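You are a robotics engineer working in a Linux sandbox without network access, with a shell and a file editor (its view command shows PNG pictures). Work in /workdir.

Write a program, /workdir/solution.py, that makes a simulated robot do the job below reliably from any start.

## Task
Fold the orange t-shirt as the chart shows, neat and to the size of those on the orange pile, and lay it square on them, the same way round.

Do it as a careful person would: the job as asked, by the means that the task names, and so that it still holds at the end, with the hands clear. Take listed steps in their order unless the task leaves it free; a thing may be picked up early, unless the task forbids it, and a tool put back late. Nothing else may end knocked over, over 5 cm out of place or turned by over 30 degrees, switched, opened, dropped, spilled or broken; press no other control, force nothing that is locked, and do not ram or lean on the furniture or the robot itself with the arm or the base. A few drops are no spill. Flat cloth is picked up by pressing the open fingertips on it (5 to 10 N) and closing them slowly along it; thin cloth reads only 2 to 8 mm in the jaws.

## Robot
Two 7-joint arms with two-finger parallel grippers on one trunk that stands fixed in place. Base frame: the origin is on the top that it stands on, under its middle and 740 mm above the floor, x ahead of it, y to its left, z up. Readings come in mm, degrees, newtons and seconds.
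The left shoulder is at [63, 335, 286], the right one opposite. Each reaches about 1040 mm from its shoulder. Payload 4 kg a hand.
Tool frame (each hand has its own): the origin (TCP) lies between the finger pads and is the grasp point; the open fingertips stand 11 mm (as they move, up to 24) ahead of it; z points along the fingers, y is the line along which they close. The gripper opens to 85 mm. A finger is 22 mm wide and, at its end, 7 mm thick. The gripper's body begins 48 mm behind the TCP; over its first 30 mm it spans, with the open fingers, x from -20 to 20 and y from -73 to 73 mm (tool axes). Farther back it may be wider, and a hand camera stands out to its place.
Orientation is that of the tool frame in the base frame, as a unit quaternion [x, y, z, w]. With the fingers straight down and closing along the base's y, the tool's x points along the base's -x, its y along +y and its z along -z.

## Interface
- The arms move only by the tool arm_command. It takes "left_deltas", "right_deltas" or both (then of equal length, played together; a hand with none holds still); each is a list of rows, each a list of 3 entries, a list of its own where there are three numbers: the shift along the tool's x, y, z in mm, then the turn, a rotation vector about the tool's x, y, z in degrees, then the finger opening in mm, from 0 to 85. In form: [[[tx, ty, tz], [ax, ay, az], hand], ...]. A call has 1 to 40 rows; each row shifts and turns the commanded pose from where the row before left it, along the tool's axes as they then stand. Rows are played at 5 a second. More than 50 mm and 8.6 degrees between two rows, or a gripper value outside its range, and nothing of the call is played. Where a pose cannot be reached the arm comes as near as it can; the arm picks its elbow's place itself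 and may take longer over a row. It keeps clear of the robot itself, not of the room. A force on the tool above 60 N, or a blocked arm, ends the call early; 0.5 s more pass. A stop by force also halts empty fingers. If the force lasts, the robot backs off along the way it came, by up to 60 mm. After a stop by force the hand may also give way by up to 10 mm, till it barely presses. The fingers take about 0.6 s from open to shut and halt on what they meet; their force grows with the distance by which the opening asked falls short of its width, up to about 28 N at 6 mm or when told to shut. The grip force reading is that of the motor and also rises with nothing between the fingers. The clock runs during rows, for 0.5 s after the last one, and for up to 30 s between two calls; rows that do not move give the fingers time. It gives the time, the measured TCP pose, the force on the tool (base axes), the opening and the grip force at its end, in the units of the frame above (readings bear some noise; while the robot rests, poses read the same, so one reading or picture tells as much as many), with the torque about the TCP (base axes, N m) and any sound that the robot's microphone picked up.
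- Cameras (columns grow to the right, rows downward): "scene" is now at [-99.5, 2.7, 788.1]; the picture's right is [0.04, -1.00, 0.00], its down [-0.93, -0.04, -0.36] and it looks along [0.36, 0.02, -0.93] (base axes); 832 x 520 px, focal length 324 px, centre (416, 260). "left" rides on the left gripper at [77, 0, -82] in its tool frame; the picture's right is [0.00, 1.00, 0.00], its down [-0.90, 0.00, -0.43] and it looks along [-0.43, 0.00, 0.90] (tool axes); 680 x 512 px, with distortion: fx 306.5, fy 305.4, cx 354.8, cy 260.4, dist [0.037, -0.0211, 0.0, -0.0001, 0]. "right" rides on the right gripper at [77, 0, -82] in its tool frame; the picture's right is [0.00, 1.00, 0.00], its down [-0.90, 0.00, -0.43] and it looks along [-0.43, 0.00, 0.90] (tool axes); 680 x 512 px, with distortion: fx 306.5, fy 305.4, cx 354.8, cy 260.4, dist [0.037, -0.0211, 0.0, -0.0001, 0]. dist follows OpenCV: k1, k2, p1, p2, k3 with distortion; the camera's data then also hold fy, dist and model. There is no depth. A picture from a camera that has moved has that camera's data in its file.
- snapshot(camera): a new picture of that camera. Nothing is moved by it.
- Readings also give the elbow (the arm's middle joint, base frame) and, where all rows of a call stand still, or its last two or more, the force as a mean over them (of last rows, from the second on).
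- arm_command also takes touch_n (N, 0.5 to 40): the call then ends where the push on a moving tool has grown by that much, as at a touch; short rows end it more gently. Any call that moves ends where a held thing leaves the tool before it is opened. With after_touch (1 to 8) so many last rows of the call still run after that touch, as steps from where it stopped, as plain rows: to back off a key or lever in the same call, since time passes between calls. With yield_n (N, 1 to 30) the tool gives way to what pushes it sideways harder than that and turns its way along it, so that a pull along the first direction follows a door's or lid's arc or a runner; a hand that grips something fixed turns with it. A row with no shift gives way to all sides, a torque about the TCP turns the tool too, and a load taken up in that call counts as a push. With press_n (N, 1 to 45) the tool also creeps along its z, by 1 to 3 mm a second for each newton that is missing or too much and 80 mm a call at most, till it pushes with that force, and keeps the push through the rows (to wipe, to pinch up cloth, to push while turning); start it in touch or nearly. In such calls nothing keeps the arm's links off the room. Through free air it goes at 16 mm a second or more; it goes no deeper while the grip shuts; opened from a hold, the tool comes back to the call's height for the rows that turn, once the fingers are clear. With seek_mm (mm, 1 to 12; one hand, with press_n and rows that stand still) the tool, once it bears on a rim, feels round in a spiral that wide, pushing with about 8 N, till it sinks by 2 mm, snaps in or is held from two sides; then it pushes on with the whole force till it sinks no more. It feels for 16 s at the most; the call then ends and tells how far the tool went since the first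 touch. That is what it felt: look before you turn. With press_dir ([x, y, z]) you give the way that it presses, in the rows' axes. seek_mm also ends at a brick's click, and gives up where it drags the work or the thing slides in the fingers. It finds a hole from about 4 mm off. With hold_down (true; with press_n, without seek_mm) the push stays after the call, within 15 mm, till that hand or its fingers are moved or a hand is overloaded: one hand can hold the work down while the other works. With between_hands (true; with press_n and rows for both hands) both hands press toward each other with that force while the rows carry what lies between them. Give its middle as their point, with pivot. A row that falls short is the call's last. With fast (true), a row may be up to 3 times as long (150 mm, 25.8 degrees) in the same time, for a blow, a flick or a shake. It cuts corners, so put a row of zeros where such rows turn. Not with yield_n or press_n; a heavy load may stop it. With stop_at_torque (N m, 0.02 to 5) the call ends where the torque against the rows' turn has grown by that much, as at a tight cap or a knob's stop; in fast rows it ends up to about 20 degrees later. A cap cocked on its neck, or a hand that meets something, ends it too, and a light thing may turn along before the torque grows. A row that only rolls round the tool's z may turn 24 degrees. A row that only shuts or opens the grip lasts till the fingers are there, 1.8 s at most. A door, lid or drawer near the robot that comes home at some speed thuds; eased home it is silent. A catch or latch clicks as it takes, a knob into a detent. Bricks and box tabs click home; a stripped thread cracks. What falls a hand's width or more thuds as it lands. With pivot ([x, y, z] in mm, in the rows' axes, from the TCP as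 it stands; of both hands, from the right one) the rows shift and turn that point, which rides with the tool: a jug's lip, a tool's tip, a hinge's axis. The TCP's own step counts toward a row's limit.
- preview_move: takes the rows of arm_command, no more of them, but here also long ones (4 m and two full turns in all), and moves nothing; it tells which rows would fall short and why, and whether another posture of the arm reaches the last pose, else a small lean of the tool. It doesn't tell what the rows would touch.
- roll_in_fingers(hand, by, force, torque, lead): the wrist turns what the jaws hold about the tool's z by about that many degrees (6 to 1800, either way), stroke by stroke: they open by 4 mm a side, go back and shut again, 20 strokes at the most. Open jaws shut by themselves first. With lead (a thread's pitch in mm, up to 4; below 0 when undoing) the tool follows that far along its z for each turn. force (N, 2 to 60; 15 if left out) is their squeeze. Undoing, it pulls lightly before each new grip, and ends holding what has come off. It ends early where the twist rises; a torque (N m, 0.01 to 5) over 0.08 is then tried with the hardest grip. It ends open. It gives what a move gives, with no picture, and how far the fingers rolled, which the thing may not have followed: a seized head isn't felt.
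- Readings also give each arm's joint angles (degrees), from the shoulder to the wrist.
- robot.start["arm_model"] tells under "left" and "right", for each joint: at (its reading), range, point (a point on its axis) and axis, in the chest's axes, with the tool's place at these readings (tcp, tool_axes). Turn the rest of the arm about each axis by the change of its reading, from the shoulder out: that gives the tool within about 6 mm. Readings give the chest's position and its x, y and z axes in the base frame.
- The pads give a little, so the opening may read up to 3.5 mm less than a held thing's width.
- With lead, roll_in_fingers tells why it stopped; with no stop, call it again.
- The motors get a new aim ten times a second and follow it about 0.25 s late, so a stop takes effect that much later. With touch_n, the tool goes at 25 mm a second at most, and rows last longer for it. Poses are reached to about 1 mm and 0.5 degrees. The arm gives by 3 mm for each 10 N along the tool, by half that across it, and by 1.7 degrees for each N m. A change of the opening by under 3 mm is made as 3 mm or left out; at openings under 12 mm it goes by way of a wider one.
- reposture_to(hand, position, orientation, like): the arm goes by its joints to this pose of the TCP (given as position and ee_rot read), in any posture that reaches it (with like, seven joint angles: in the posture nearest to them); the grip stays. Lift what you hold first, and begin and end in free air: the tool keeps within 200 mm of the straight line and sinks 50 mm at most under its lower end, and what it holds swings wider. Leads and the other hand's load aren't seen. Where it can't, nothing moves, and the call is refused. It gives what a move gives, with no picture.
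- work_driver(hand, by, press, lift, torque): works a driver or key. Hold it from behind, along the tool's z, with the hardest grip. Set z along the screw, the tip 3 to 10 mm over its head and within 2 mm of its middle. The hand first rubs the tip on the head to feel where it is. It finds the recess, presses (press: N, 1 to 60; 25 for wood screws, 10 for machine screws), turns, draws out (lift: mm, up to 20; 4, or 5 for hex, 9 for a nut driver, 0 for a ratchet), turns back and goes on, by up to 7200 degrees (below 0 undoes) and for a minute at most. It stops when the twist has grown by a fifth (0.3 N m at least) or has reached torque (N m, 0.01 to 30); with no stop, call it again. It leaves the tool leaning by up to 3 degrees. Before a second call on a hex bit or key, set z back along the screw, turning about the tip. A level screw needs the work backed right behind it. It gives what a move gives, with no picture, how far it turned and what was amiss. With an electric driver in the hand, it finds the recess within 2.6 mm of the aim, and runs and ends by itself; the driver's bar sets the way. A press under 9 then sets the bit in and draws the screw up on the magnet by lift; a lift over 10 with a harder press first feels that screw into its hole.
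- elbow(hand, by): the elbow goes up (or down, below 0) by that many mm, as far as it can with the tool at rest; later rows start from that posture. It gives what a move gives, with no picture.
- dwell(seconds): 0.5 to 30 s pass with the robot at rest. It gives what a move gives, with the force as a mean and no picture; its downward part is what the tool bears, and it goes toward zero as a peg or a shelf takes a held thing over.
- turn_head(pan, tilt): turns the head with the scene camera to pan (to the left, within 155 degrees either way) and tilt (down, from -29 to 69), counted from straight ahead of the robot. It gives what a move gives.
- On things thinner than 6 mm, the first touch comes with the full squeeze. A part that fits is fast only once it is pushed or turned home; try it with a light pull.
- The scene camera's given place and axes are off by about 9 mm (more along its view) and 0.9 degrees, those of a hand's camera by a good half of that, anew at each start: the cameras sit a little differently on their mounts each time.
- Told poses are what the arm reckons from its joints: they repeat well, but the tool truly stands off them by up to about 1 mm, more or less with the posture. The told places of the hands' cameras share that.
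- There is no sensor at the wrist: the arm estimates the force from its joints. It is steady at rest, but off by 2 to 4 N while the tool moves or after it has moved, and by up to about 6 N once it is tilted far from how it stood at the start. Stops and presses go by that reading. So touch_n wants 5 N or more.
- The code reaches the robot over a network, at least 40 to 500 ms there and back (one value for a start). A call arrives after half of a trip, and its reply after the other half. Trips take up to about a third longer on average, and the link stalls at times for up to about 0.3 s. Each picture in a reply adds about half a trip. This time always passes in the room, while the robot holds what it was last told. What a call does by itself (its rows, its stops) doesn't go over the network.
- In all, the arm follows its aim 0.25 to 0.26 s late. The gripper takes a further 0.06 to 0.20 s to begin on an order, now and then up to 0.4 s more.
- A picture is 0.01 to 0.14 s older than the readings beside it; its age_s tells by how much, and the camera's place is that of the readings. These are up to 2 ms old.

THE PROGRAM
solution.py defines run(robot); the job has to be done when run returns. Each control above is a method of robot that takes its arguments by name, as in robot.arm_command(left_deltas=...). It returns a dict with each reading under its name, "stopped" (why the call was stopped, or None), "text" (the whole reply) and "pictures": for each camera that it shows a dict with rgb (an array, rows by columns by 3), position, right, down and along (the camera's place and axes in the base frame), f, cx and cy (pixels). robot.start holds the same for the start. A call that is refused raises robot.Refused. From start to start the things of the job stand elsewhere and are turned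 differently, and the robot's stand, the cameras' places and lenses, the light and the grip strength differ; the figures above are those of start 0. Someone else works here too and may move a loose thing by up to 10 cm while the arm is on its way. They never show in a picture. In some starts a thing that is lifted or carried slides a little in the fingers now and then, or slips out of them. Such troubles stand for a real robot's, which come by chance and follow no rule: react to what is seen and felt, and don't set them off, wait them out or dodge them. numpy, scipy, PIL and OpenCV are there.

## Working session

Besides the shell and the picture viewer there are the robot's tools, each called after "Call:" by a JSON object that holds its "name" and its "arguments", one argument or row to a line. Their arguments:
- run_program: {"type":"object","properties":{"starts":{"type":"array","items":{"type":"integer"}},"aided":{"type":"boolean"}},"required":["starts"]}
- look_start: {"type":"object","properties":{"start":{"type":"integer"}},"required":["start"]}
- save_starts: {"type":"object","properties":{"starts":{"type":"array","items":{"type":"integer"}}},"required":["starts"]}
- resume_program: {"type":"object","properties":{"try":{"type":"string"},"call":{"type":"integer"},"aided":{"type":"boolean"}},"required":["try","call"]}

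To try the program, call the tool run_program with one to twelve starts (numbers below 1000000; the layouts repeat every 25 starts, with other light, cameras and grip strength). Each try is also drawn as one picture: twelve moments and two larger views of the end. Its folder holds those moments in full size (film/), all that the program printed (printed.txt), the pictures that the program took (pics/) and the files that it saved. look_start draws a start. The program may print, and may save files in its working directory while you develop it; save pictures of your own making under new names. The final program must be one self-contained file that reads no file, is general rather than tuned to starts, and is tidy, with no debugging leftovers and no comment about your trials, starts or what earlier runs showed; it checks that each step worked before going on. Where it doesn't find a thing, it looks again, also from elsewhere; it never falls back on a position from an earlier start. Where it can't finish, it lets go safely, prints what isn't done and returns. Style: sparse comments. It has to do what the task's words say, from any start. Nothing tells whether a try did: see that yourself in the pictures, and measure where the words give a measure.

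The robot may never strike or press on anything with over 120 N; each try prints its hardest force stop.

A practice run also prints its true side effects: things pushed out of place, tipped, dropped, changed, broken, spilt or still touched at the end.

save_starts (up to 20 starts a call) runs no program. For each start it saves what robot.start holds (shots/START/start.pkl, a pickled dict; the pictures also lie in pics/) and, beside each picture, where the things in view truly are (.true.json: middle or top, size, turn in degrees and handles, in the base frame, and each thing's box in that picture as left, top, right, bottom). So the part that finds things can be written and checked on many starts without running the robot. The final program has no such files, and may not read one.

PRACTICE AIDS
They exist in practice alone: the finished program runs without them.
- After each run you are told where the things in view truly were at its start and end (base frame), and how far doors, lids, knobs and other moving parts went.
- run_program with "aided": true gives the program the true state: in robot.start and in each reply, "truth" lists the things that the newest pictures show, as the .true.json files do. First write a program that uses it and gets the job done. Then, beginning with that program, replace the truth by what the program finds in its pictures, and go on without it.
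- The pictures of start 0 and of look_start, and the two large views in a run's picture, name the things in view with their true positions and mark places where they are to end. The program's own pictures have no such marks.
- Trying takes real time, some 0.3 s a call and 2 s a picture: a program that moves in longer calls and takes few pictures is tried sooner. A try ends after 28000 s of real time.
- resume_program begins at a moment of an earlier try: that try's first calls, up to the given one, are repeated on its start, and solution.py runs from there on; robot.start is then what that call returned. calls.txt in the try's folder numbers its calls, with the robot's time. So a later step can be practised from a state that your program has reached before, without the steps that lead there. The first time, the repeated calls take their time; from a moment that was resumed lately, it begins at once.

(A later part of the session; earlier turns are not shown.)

```bash
cd /workdir && cat dev/plan.py dev/job.py
```

```text
# ---------------------------------------------------------------- the moves

POSTS, POST_RADII = vec((60, 330), (60, -330), (0, 0)), vec(52, 52, 44)
# The fingers' opening at an edge, and how far inside that edge the cloth is then held.
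BITE, GATHER = 36., 25.


def edge_grips(frame, points, inward, z):
    """One finger comes down beyond the cloth's edge and one on it."""
    closing = frame.degrees + inward
    return [Grip(raised(p + (GATHER - BITE / 2) * way(closing), z), closing, 10.) for p in frame.world(points)]


def scooping(frame, pins, inward, bite, lean, track, onward):
    z = 2 + (bite / 2 + 7) * np.sin(np.radians(lean))
    return Move([Grip(raised(p, z), frame.degrees + inward, 10.) for p in frame.world(pins)], bite, track, onward, lean)


def spots(grips):
    return np.array([grip.point[:2] for grip in grips])


def swing(start, goal, v, z):
    """Keys that take cloth, hanging from the points v of a frame, round the trunk to another frame."""
    turn, keys = wrap(goal.degrees - start.degrees), []
    for share in np.linspace(0, 1, 5):
        x, y = start.origin + share * (goal.origin - start.origin)
        room = (abs(v).max() + 145) ** 2 - (y - POSTS[:, 1]) ** 2
        if share < 1:
            x = max([x, *(POSTS[room > 0, 0] + np.sqrt(room[room > 0]))])
        keys.append(Key(raised(Frame((x, y), start.degrees + share * turn).at(0., v), z), share * turn))
    return keys


def spreading(hem, place):
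    """Lifts the shirt by its hem till it hangs free, and lays it down from the collar on."""
    start = Frame(hem.corners.mean(0), angle(hem.corners[1] - hem.corners[0]) - 90)
    grips = [Grip(raised(p, 4.), start.degrees + 90, 12.) for p in hem.corners + 24 * hem.inward]
    v = vec(-168, 168)
    track = [Key(raised(spots(grips), 200.), 0.), *swing(start, Frame(place.at(465), place.degrees), v, 490.)]
    track += [Key(raised(place.at(u, v), z), track[-1].turn) for u, z in ((440, 430), (345, 325), (175, 160), (17, 14))]
    return Move(grips, 40., track)


def side_fold(frame, points, side, crease):
    """Takes a point of the side near the hem and one of the sleeve over a crease that far from the middle."""
    grips = edge_grips(frame, points, -90 * side, 4.)
    across = frame.at(points[:, 0], side * (2 * crease + vec(*VAR['k'])) - points[:, 1]) - spots(grips)
    arc = ((.125, .275, 0), (.5, .425, 0), (.85, .25, 13), (1, 0, 20))
    track = [Key(raised(spots(grips) + k * across, rise * norm(across) + z), 0.) for k, rise, z in arc]
    return Move(grips, BITE, track, -side * frame.v)


def sliding(frame, goal, points, z):
    """Pressed together at these points, all layers go along the table as one."""
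    start, turn = frame.world(points), wrap(goal.degrees - frame.degrees)
    shift, track = (goal.world(points) - start).mean(0), []
    for share in np.linspace(0, 1, int(abs(turn) / 25) + 2)[1:]:
        between = Frame(start.mean(0) + share * shift, frame.degrees + share * turn)
        track.append(Key(raised(between.world(points - points.mean(0)), z), share * turn))
    return Move([Grip(raised(p, z), frame.degrees + 90, 60.) for p in start], 20., track)


def strip_slide(frame, goal, crease):
    """Each hand takes the flank that leads, so that the cloth is drawn rather than pushed."""
    u = vec(50, 385)
    return sliding(frame, goal, np.c_[u, np.copysign(crease - 24, frame.local(goal.at(u))[:, 1])], 11.)


def pack_slide(frame, goal):
    return sliding(frame, goal, vec((-10, -78), (-10, 78)), 20.)


def shoulders_after(frame, pull):
    return Frame(frame.at(SHOULDER_LINE - pull), frame.degrees)


def hem_fold(frame, points, pull, shoulders):
    """Raises the hem so high that the shirt slides back by pull, and lays it just short of the shoulders."""
    lean, gather = VAR['hs']
    v, top = points[:, 1], 220 - gather + 1.05 * (pull - 75)
    track = [Key(raised(frame.at(u, v), z), 0.) for u, z in ((gather - 15, 30), (0, top / 2), (20, top))]
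    track += [Key(raised(shoulders.at(u + VAR['hem'] - gather, v - v.mean()), z), wrap(shoulders.degrees - frame.degrees))
              for u, z in ((-180, 200), (-87, 158), (-20, 80), (0, VAR['hz']))]
    return scooping(frame, points + vec(gather, 0), 0, gather + 8., lean, track, shoulders.u)


def transfer(frame, pins, bite, pile, top):
    """Lifts the folded shirt by two points of its collar end and lays it on the pile with the other face up."""
    u, v = pins.T
    track = [Key(raised(frame.at(u - back, v), z), 0.) for back, z in ((42, 100), (105, 190))]
    v = v * VAR['taut']
    track += swing(Frame(frame.at(u.mean() - 150), frame.degrees),
                   Frame(pile.at(u.mean() - VAR['lay'][0][0] - 5), pile.degrees + 180), v, top + 245)
    track += [Key(raised(pile.at(u - back, -v), top + z), track[-1].turn) for back, z in VAR['lay']]
    return scooping(frame, pins, 180, bite, VAR['ts'], track, pile.u)


# ---------------------------------------------------------------- where to fold

def apart(a, b):
    return norm(a.at(vec(0, 240)) - b.at(vec(0, 240))).max() > 1


def rectangle(back, front, half):
    return vec((front, half), (front, -half), (back, -half), (back, half))


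class Table:
    """Maps of the distance from the front edge, the trunk, what the trunk hides, and all that is taken."""
    STEP, REACH = 5., 1300.

    def __init__(self, edge, on_table, pile, clutter, eye):
        self.grid = lattice(*[np.arange(-self.REACH, self.REACH + 1, self.STEP)] * 2)
        local, known = edge.local(self.grid), edge.local(on_table)
        self.inside = local[..., 0]
        self.trunk = (norm(self.grid[..., None, :] - POSTS) - POST_RADII).min(-1)
        shadows = []
        for post in POSTS[:2]:
            u, v = np.moveaxis(Frame(post, angle(post - eye[:2])).local(self.grid), -1, 0)
            shadows.append(np.hypot(u.clip(None, 0), v) - (52 + .23 * u).clip(52, 110))
        self.seen = np.min([*shadows, np.hypot((self.grid[..., 0] - 70).clip(0), self.grid[..., 1]) - 38], axis=0)
        self.free = np.min([
            self.trunk, *shadows, known[:, 0].max() + 90 - local[..., 0],
            known[:, 1].max() + 55 - local[..., 1], local[..., 1] - known[:, 1].min() + 55,
            (abs(pile.frame.local(self.grid)) - vec(pile.length, pile.width) / 2).max(-1) - 24,
            *(norm(self.grid - point) - 130 for point in clutter)], axis=0)

    def read(self, field, points):
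        i = np.rint((points + self.REACH) / self.STEP).astype(int).clip(0, len(field) - 1)
        return field[i[..., 0], i[..., 1]]

    def plans(self, crease):
        """Promising plans with their costs, best first."""
        centres = self.grid[::2, ::2][((self.free > 85) & (self.inside > 90) & (self.trunk < 450))[::2, ::2]]
        frames = [Frame(-LENGTH / 2 * way(degrees), degrees) for degrees in np.arange(0, 360, 4)]

        def lack(field, wanted, points):
            return np.array([((wanted - self.read(field, centres[:, None] + f.world(points))).clip(0) ** 2).sum(-1)
                             for f in frames])

        def cramped(points):
            hidden = lack(self.seen, 15, np.r_[points, vec((LENGTH, 55), (LENGTH - 15, 0), (LENGTH, -55))])
            return .3 * lack(self.trunk, 65, points) + .003 * lack(self.trunk, 170, points) + .3 * hidden

        def overlap(outline):
            depth = depth_in(outline, lattice(*[np.arange(-400, 601, 10)] * 2))
            posts = np.array([f.local(POSTS - centres[:, None]) for f in frames])
            depth = ndimage.map_coordinates(depth, np.moveaxis(posts / 10 + 40, -1, 0), order=1, cval=-99)
            return 3 * ((POST_RADII + depth).clip(0) ** 2).sum(-1) + .5 * lack(self.free, 2, along(outline, 55.))

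        flat, found = overlap(OUTLINE), []
        for side in (1, -1):
            near, far = (vec((20, HALF_WIDTH), SLEEVE) * vec(1, s) for s in (side, -side))
            fold = vec((50, crease), (385, crease), (0, 80)) * vec(1, side)
            first = flat + lack(self.inside, 20, near) + lack(self.inside, 110, vec((0, 0), (LENGTH, 0)))
            first += .02 * lack(self.inside, HALF_WIDTH, vec((0, 0), (LENGTH, 0))) + cramped(near)
            second = overlap(np.c_[OUTLINE[:, 0], side * np.minimum(side * OUTLINE[:, 1], crease)])
            second += lack(self.inside, 12, np.r_[fold, far + vec((-10, 0), (-15, 37 * side))])
            second += .1 * lack(self.inside, 14, far) + cramped(np.r_[far, fold])
            held = np.array([centres[:, None] + f.world(fold[:2]) for f in frames])
            for i in np.argsort(second.min(1))[:50]:
                j = (second[i] + .2 * first[i].clip(0, 500)).argmin()
                far = (norm(held - held[i, j]) ** 2).sum(-1)
                total = first + .002 * far + 30 * (far > 0) + .03 * norm(np.diff(held - held[i, j], axis=-2))[..., 0] ** 2
                k, m = np.unravel_index(total.argmin(), total.shape)
                pair = [Frame(frames[a].origin + centres[b], frames[a].degrees) for a, b in ((k, m), (i, j))]
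                found.append((second[i, j] + total[k, m], side, *pair))
        distinct = []
        for plan in sorted(found, key=lambda plan: plan[0]):
            if all(plan[1] != other[1] or abs(wrap(plan[3].degrees - other[3].degrees)) > 7 for other in distinct):
                distinct.append(plan)
        return distinct[:10]

    def places(self, frame, outline):
        """Different frames, with their costs, to which a shirt of that outline can be slid."""
        middle, rim = outline.mean(0), along(outline - outline.mean(0), 45.)
        shifts = lattice(*[np.arange(-280, 281, 20)] * 2).reshape(-1, 2)

        def lack(turn, share, wishes):
            points = share * shifts[:, None] + Frame(frame.world(middle), frame.degrees + share * turn).world(rim)
            return sum(k * ((least - self.read(field, points)).clip(0) ** 2).sum(-1) for k, field, least in wishes)

        at_end = (1, self.inside, 22), (1, self.free, 5), (.1, self.seen, 15), (.02, self.trunk, 60)
        on_way = (.3, self.inside, -20), (.3, self.free, -15), (1, self.trunk, 0)
        found = [(lack(0, 0, at_end)[0], frame)]
        for turn in range(-120, 121, 10):
            cost = 20 + .05 * norm(shifts) + .15 * abs(turn) + lack(turn, 1, at_end)
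            cost += sum(lack(turn, share, on_way) for share in (.25, .5, .75))
            for _ in range(5):
                i, turned = cost.argmin(), Frame((0, 0), frame.degrees + turn)
                found.append((cost[i], Frame(frame.world(middle) + shifts[i] - turned.world(middle), turned.degrees)))
                cost[norm(shifts - shifts[i]) < 55] = np.inf
        return sorted(found, key=lambda place: place[0])[:70]


def easiest(arms, options):
    """Of options (cost, choice, weighted moves), the best choice: rehearsed roughly, then the best few in full."""
    def rough(option):
        return option[0] + sum(k * arms.holds(move._replace(track=move.track[::-2]), 1)[0][0] for k, move in option[2])

    def full(option):
        return option[0] + sum(k * arms.choose(move)[0] for k, move in option[2])

    if not options:
        raise Failed("there is no room to fold the shirt")
    _t = _time.time()  # DEV
    best = min(sorted(options, key=rough)[:4], key=full)
    log('plan', len(options), 'prior', I(best[0]), 'rough', I(rough(best)), [I(arms.choose(m)[0]) for _, m in best[2]], '%.0f s' % (_time.time() - _t), *[I(np.r_[f.origin, f.degrees]) if isinstance(f, Frame) else f for f in best[1]], 'BEST')  # DEV
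    return best[1]


def plan_sides(table, arms, hem, crease):
    """The side that is folded first, and the shirt's frames for that fold and for the other one."""
    points, options = vec((20, HALF_WIDTH), SLEEVE), []
    for cost, side, first, second in table.plans(crease):
        moves = [side_fold(frame, points * vec(1, s), s, crease) for frame, s in ((first, side), (second, -side))]
        moves += [spreading(hem, first)] + [strip_slide(first, second, crease)] * int(apart(first, second))
        options.append((cost, (side, first, second), [(.3, move) for move in moves]))
    return easiest(arms, options)


def plan_hem(table, arms, frame, crease):
    """The frame for the hem's fold, and how far that fold pulls the shirt."""
    points, options = vec((0, 20 - crease), (0, crease - 20)), []
    for (cost, place), pull in product(table.places(frame, rectangle(-15, LENGTH, crease)), (75., 165.)):
        moves = [(1, hem_fold(place, points, pull, shoulders_after(place, pull)))]
        moves += [(.3, strip_slide(frame, place, crease))] * int(apart(frame, place))
        options.append((cost + .1 * pull, (place, pull), moves))
    return easiest(arms, options)


def plan_lift(table, arms, box, pile, top):
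    """The frame from which the folded shirt is best taken to the pile."""
    pins, options = vec((68, -84), (68, 84)), []
    for cost, place in table.places(box.frame, rectangle(-box.length / 2, box.length / 2 + 10, box.width / 2)):
        moves = [(1, transfer(place, pins, 50., pile.frame, top))]
        moves += [(.3, pack_slide(box.frame, place))] * int(apart(box.frame, place))
        options.append((cost, (place,), moves))
    return easiest(arms, options)[0]


# ---------------------------------------------------------------- the job

def placed(views, error, z):
    """Where the pixels that go with each view lie on the level z, given the camera's error."""
    return np.array([View(view.picture, error).ground(pixels, z) for view, pixels in views])


class Job:
    def __init__(self, robot):
        self.robot, self.arms = robot, Arms(robot)
        self.errors, self.tries = {camera: np.zeros(6) for camera in ("scene", *HANDS)}, 0

    def look(self, camera):
        reply = self.robot.snapshot(camera=camera)
        self.last = reply  # DEV
        return View(reply["pictures"][camera], self.errors[camera])

    @staticmethod
    def parked():
        places = {h: vec(380, 1.45 * SHOULDER[h][1], 330) for h in HANDS}
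        return {h: np.r_[p, heading(h, p) + 180, 0, 0] for h, p in places.items()}

    def park(self):
        if not self.arms.travel(self.parked(), hold=PARKED):
            raise Failed("the arms could not get out of the way")
        self.arms.unwind()

    def overhead(self, hand, point, turn):
        """A picture by that hand, turned that far from its easiest pose."""
        yaw = heading(hand, point) + 180 + turn
        self.arms.travel({**self.parked(), hand: np.r_[point - 45 * way(yaw), 320, yaw, 0, 0]}, {hand: 85.}, ROUGHLY)
        return self.look(hand)

    def find_shirt(self):
        for pan in (0, -35, 35):
            self.robot.turn_head(pan=pan, tilt=69)
            view = self.look("scene")
            hem = find_hem(view)
            edge = hem and front_edge(view, np.r_[POSTS, hull(hem.outline)])
            if edge:
                return view, hem, edge
        raise Failed("the loose shirt's hem and the table's edge were not found")

    def view_pile(self, guess):
        """Two opposite views of the pile, each with the pixel of its print; None where there is no pile."""
< truncated lines 290-303 >
...e much."""
        patches = [p for p in scene.outlines(30., 1200.) if depth_in(hem.outline, p.mean(0)) < -20]
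        patches.sort(key=lambda p: -area(p) / max(edge.local(p.mean(0))[0], 200))
        while patches:
            near = [norm(p.mean(0) - patches[0].mean(0)) < 230 for p in patches]
            guess = cv2.minEnclosingCircle(np.vstack([p for p, k in zip(patches, near) if k]).astype(np.float32))[0]
            patches = [p for p, k in zip(patches, near) if not k]
            views = self.view_pile(vec(*guess))
            if views:
                return views
        raise Failed("the pile was not found")

    def measure_pile(self, views):
        error = self.errors[self.hand]
        mark = placed(views, error, self.top).mean(0)
        a, b = (find_pile(View(view.picture, error), self.top - 8, mark) for view, _ in views)
        frame = Frame((a.frame.origin + b.frame.origin) / 2, angle(a.frame.u + b.frame.u))
        self.pile = Folded(frame, (a.length + b.length) / 2, (a.width + b.width) / 2, mark)
        self.crease = self.pile.width / 2

    def view_hem(self, hand, hem):
        """Views by that hand from different sides, each with the pixels of the hem's corners."""
        middle, line = hem.corners.mean(0), hem.corners[1] - hem.corners[0]
        square, views = np.clip((angle(line) - 90 - heading(hand, middle)) % 180, 45, 135), []
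        for turn, shift in ((square, 80), (square, -80), (square - 180, -80), (-100, 0), (100, 0)):
            view = self.overhead(hand, middle + shift * unit(line), turn)
            seen = find_hem(view)
            if seen and norm(seen.corners - hem.corners).max() < 70:
                views.append((view, view.pixels(raised(seen.corners, 3.))))
            if len(views) == 3:
                break
        log('   hem views', hand, len(views))  # DEV
        if not views:
            raise Failed("the hem's corners were not seen from above")
        return views

    def survey(self):
        """Finds the things and corrects the cameras: all their views have to agree with each other."""
        self.park()
        scene, hem, edge = self.find_shirt()
        piles = self.search_pile(scene, hem, edge)
        hems = {h: self.view_hem(h, hem) for h in sorted(HANDS, key=lambda h: h != self.hand)}
        hems["scene"] = [(scene, scene.pixels(raised(hem.corners, 3.)))]
        doubt = np.r_[np.outer((.6, .6, 1), (7, 7, 12, .7, .7, .7)).ravel(), 20]

        def split(x):
            return dict(zip(hems, x[:18].reshape(3, 6))), 40 + x[18]

        def misfit(x):
            errors, top = split(x)
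            groups = np.vstack([placed(hems[c], errors[c], 3.) for c in hems]), placed(piles, errors[self.hand], top)
            return np.concatenate([*((group - group.mean(0)).ravel() for group in groups), x / doubt])

        fit = least_squares(misfit, np.zeros(19))
        self.errors, self.top = split(fit.x)
        log('   misfit', np.round(np.sqrt((fit.fun[:-19] ** 2).mean()), 2))  # DEV
        self.measure_pile(piles)
        scene = View(scene.picture, self.errors["scene"])
        self.hem = find_hem(scene)
        on_table = np.r_[POSTS, hull(self.hem.outline), self.pile_corners(0.)[:, :2]]
        self.edge = front_edge(scene, on_table) or edge
        clutter = self.clutter(scene)
        self.table = Table(self.edge, on_table, self.pile, clutter, scene.place)
        self.table_args = self.edge, on_table, self.pile, clutter, scene.place  # DEV
        log_survey(self, scene, piles, hems, self.hem.corners, clutter)  # DEV
        self.side, self.first, self.second = plan_sides(self.table, self.arms, self.hem, self.crease)

    def pile_corners(self, z, margin=0.):
        half = vec(self.pile.length, self.pile.width) / 2 + margin
        return raised(self.pile.frame.world(half * vec((1, 1), (1, -1), (-1, -1), (-1, 1))), z)

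    def clutter(self, scene):
        """Other coloured things, the chart's drawings among them, may stand anywhere along their rays."""
        points = []
        for patch in scene.outlines(150., 150., View.coloured):
            pixel = scene.pixels(raised(patch.mean(0), 150.))
            foot, head = (raised(scene.ground(pixel, z), z) for z in (0., 280.))
            known = depth_in(self.hem.outline, foot[:2]) > -40 or norm(foot[:2] - self.pile.frame.origin) < 230
            if area(patch) < 8000 and not known and self.edge.local(foot)[0] > 0 and norm(patch.mean(0)) < 800:
                points.append(patch.mean(0))
                if capsule_gap(head[None], np.zeros(1), self.arms.obstacles + TRUNK).min() > 10:
                    self.arms.obstacles.append((foot, head, 60))
        return points

    def outline(self, tag=None):
        """The shirt's outline, bridged where the camera post hides it."""
        view = self.look("scene")
        tag and (log_truth(tag, self.last), log_view(tag, view))  # DEV
        view.blank(np.r_[self.pile_corners(0., 14.), self.pile_corners(self.top, 14.)])
        loops = view.outlines(4., 12000.)
        if not loops:
            raise Failed("the shirt is not to be seen")
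        loop = min(loops, key=lambda o: norm(o.mean(0) - self.frame.at(240)))
        return along(loop[(abs(loop[:, 1]) > 42) | (loop[:, 0] > 112)], 2.)

    def play(self, move, step):
        self.arms.take(move)
        self.arms.lay(move, step)
        self.park()

    def locate(self, open_side=0, folded=(-1, 1)):
        """Finds the shirt anew, by its open side or else by its creases; gives its outline in its own frame."""
        loop = self.outline()
        self.frame = find_spread(loop, self.frame, open_side) if open_side else find_strip(loop, self.frame, folded, self.crease)
        return self.frame.local(loop)

    def spread(self):
        self.park()
        hem = find_hem(self.look("scene"))
        if hem is None:
            raise Failed("the hem's corners are not to be seen")
        self.frame = self.first
        self.play(spreading(hem, self.frame), 36.)
        self.outline('flat')  # DEV
        points = self.locate(self.side)
        log('spread', I(np.ptp(points, axis=0)), I(area(points) / 1000), I(self.first.local(self.frame.at(240))))  # DEV
        if np.ptp(points[:, 0]) < LENGTH - 45 or area(points) < .7 * area(OUTLINE):
            raise Failed("the shirt does not lie flat")

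    def on_table(self, points, side):
        """Moves points in from that side of the shirt as far as they hang over the table's edge."""
        over = (14 - self.edge.local(self.frame.world(points))[:, 0]).clip(0)
        return points - np.outer(over / max(abs(self.frame.v @ self.edge.u), .5), vec(0, side))

    def fold_side(self, side):
        points, crease = self.locate(side), self.crease
        sleeve = self.on_table(points[abs(points[:, 0] - SLEEVE[0]) < 22], side)
        points = self.on_table(vec((20, border(points, 1, side, 20, 120)(20)), sleeve[(side * sleeve[:, 1]).argmax()]), side)
        log('side', side, I(self.frame.origin), I(self.frame.degrees), I(points))  # DEV
        if (side * points[:, 1]).min() < crease:
            raise Failed("a side of the shirt is out of reach")
        self.play(side_fold(self.frame, points, side, crease), 25.)
        points = self.frame.local(self.outline('drag' if side == self.side else 'strip'))
        flank = [side * border(points, 1, side, u - 30, u + 30)(u) for u in (40, 160, 280, 410)]
        log('crease', I(flank))  # DEV
        if max(flank) > crease + 35:
            raise Failed("a side of the shirt is not folded in")

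    def slide(self, goal, folded=(-1, 1)):
        """Slides the shirt, which has those sides folded in, to the goal."""
        self.locate(0, folded)
        self.arms.push(strip_slide(self.frame, goal, self.crease))
        self.park()
        self.frame = goal
        self.outline('half' if len(folded) == 1 else 'moved')  # DEV
        self.locate(0, folded)
        log('slid', I(goal.local(self.frame.at(vec(0, LENGTH)))))  # DEV
        if norm(goal.at(vec(0, LENGTH)) - self.frame.at(vec(0, LENGTH))).max() > (25, 35, 60)[self.tries]:
            raise Failed("the shirt did not come along")

    def fold_hem(self):
        self.locate()
        place, pull = plan_hem(self.table, self.arms, self.frame, self.crease)
        if apart(place, self.frame):
            self.slide(place)
        points = self.locate()
        frame = self.frame
        log('strip', [I(border(points, 1, s, u - 30, u + 30)(u)) for s in (-1, 1) for u in (40, 160, 280, 410)], log_neck(frame, points))  # DEV
        if points[:, 0].max() < 330:
            raise Failed("the shirt does not lie at its full length")
        v = vec(*[border(points, 1, side, 10, 90)(20) - VAR['hin'] * side for side in (-1, 1)])
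        points = np.c_[[border(points, 0, -1, at - 20, at + 20)(at) for at in v * 82 / abs(v)], v]
        expected = shoulders_after(frame, pull)
        move = hem_fold(frame, points, pull, expected)
        self.arms.take(move)
        self.arms.carry(move, 24., stop=1)
        if min(self.arms.held()) < (1.7, 1.7, 1)[self.tries]:
            raise Failed("a layer of the hem stayed on the table")
        self.arms.carry(move, 24., 1, -2)
        shoulders = find_shoulders([self.look(h) for h in HANDS], expected, vec(-82, 82))
        log_truth('lift', self.last)  # DEV
        log('shoulders', pull, I(expected.local(shoulders.origin)), I(shoulders.degrees - frame.degrees))  # DEV
        self.arms.lay(hem_fold(frame, points, pull, shoulders), 22., start=-2)
        self.frame = Frame(shoulders.at(-107), shoulders.degrees)
        self.park()

    def view_folded(self):
        """The folded shirt from above, and its outline in its own frame."""
        view = self.overhead(self.hand, self.frame.origin, 0.)
        self.seen = view  # DEV
        log_truth('pack', self.last)  # DEV
        view.blank(np.r_[self.pile_corners(0., 14.), self.pile_corners(self.top, 14.)])
        loops = view.outlines(12., 25000.)
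        if not loops:
            raise Failed("the folded shirt is not to be seen")
        loop = min(loops, key=lambda o: norm(o.mean(0) - self.frame.origin))
        box = fit_box(loop, self.frame.degrees)
        if max(abs(box.length - self.pile.length - 15), abs(box.width - self.pile.width - 10)) > 50:
            raise Failed("the shirt is not folded to the pile's size")
        self.frame = box.frame
        return box, box.frame.local(loop)

    def bring_round(self):
        """Slides the folded shirt to where the hands can take it well."""
        box, _ = self.view_folded()
        log_view('pack0', self.seen, box.frame, 12.); log('folded', I(box.frame.origin), I(box.frame.degrees), I([box.length, box.width]))  # DEV
        place = plan_lift(self.table, self.arms, box, self.pile, self.top)
        if apart(place, box.frame):
            self.arms.push(pack_slide(box.frame, place))
            self.frame = place
            self.park()

    def stack(self):
        views = self.view_pile(self.pile.frame.origin)
        if not views:
            raise Failed("the pile is gone")
        self.measure_pile(views)
        log('pile', I(self.pile.frame.origin), round(self.pile.frame.degrees, 1), I([self.pile.length, self.pile.width]))  # DEV
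        box, points = self.view_folded()
        v = vec(-1, 1) * VAR['tv']
        ends = vec(*[border(points, 0, 1, at - 12, at + 12)(at) for at in v])
        # The hem may hide the shoulders, which slope away from the collar.
        pins = np.c_[np.minimum(ends, box.length / 2 - .45 * (abs(v) - COLLAR_TIP)) - VAR['gather'] - 4 * self.tries, v]
        move = transfer(box.frame, pins, min((ends - pins[:, 0]).max() + 8, 70), self.pile.frame, self.top)
        log('pack', I(box.frame.origin), I(box.frame.degrees), I([box.length, box.width]), I(ends), I(pins), I(move.bite))  # DEV
        self.n = getattr(self, 'n', 0) + 1  # DEV
        log_view(f'pack{self.n}', self.seen, box.frame, 12., box.frame.world(np.r_[pins, np.c_[ends, v]]))  # DEV
        self.park()
        self.arms.take(move)
        self.arms.carry(move, 26., stop=1)
        views, patch = [self.look(h) for h in HANDS], lattice(np.arange(-10, 32, 2), np.arange(-30, 31, 2))
        left = [lying(views, box.frame.world(pin + patch), 3.).mean() for pin in pins]
        held = self.arms.held()
        log('left behind', np.round(left, 2), held); log_truth('up', self.last)  # DEV
        [(log_view(f'up{self.n}{h[0]}', w, box.frame, 3., box.frame.world(pins)), cv2.imwrite(f'o_raw{self.n}{h[0]}.png', w.rgb[..., ::-1])) for h, w in zip(HANDS, views)]  # DEV
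        if max(left) > (.3, .3, .6)[self.tries] or min(held) < (4.6, 4.2, 2.5)[self.tries]:
            raise Failed("a layer of the shirt stayed on the table")
        self.arms.carry(move, 26., 1, -4)
        self.robot.dwell(seconds=1)
        peek(self, 'hang')  # DEV
        self.arms.hook = lambda: peek(self, 'laid')  # DEV
        self.arms.lay(move, 22., -4)

    def inspect(self):
        self.park()
        view = self.overhead(self.hand, self.pile.frame.origin, 0.)
        log_truth('end', self.last)  # DEV
        log_view('end', view, self.pile.frame, self.top + 18, self.pile_corners(0.))  # DEV
        top = find_pile(view, self.top + 18, self.pile.frame.origin)
        log('end', top and (I(self.pile.frame.local(top.frame.origin)), round(wrap(top.frame.degrees - self.pile.frame.degrees), 1), I([top.length, top.width]), I(self.pile.frame.local(top.mark) - self.pile.frame.local(self.pile.mark))))  # DEV
        log_side(self)  # DEV
        self.park()

    def attempt(self, step, *args):
        """A step that fails is undone, as far as the hands still hold it, and begun again with a new look."""
        if checkpoint(self, step.__name__ + str(args[-1:])): return  # DEV
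        for self.tries in range(3):
            try:
                return step(*args)
            except Failed:
                log('RETRY', step.__name__, __import__('sys').exc_info()[1])  # DEV
                self.arms.put_back()
                if self.tries == 2:
                    raise
                self.park()

    def work(self):
        self.attempt(self.survey)
        self.attempt(self.spread)
        self.attempt(self.fold_side, self.side)
        if apart(self.first, self.second):
            self.attempt(self.slide, self.second, [self.side])
        self.attempt(self.fold_side, -self.side)
        self.attempt(self.fold_hem)
        self.attempt(self.bring_round)
        self.attempt(self.stack)
        self.attempt(self.inspect)


def run(robot):
    VAR.update(PER.get(round(robot.start['pictures']['scene']['f'], 2), {})); log('VAR', VAR)  # DEV
    job = Job(robot)
    try:
        job.work()
    except (Failed, robot.Refused) as trouble:
        print("Not done:", trouble)
        log('FAILED', trouble)  # DEV
        job.arms.let_go()
        with suppress(Failed, robot.Refused):
            job.park()
```

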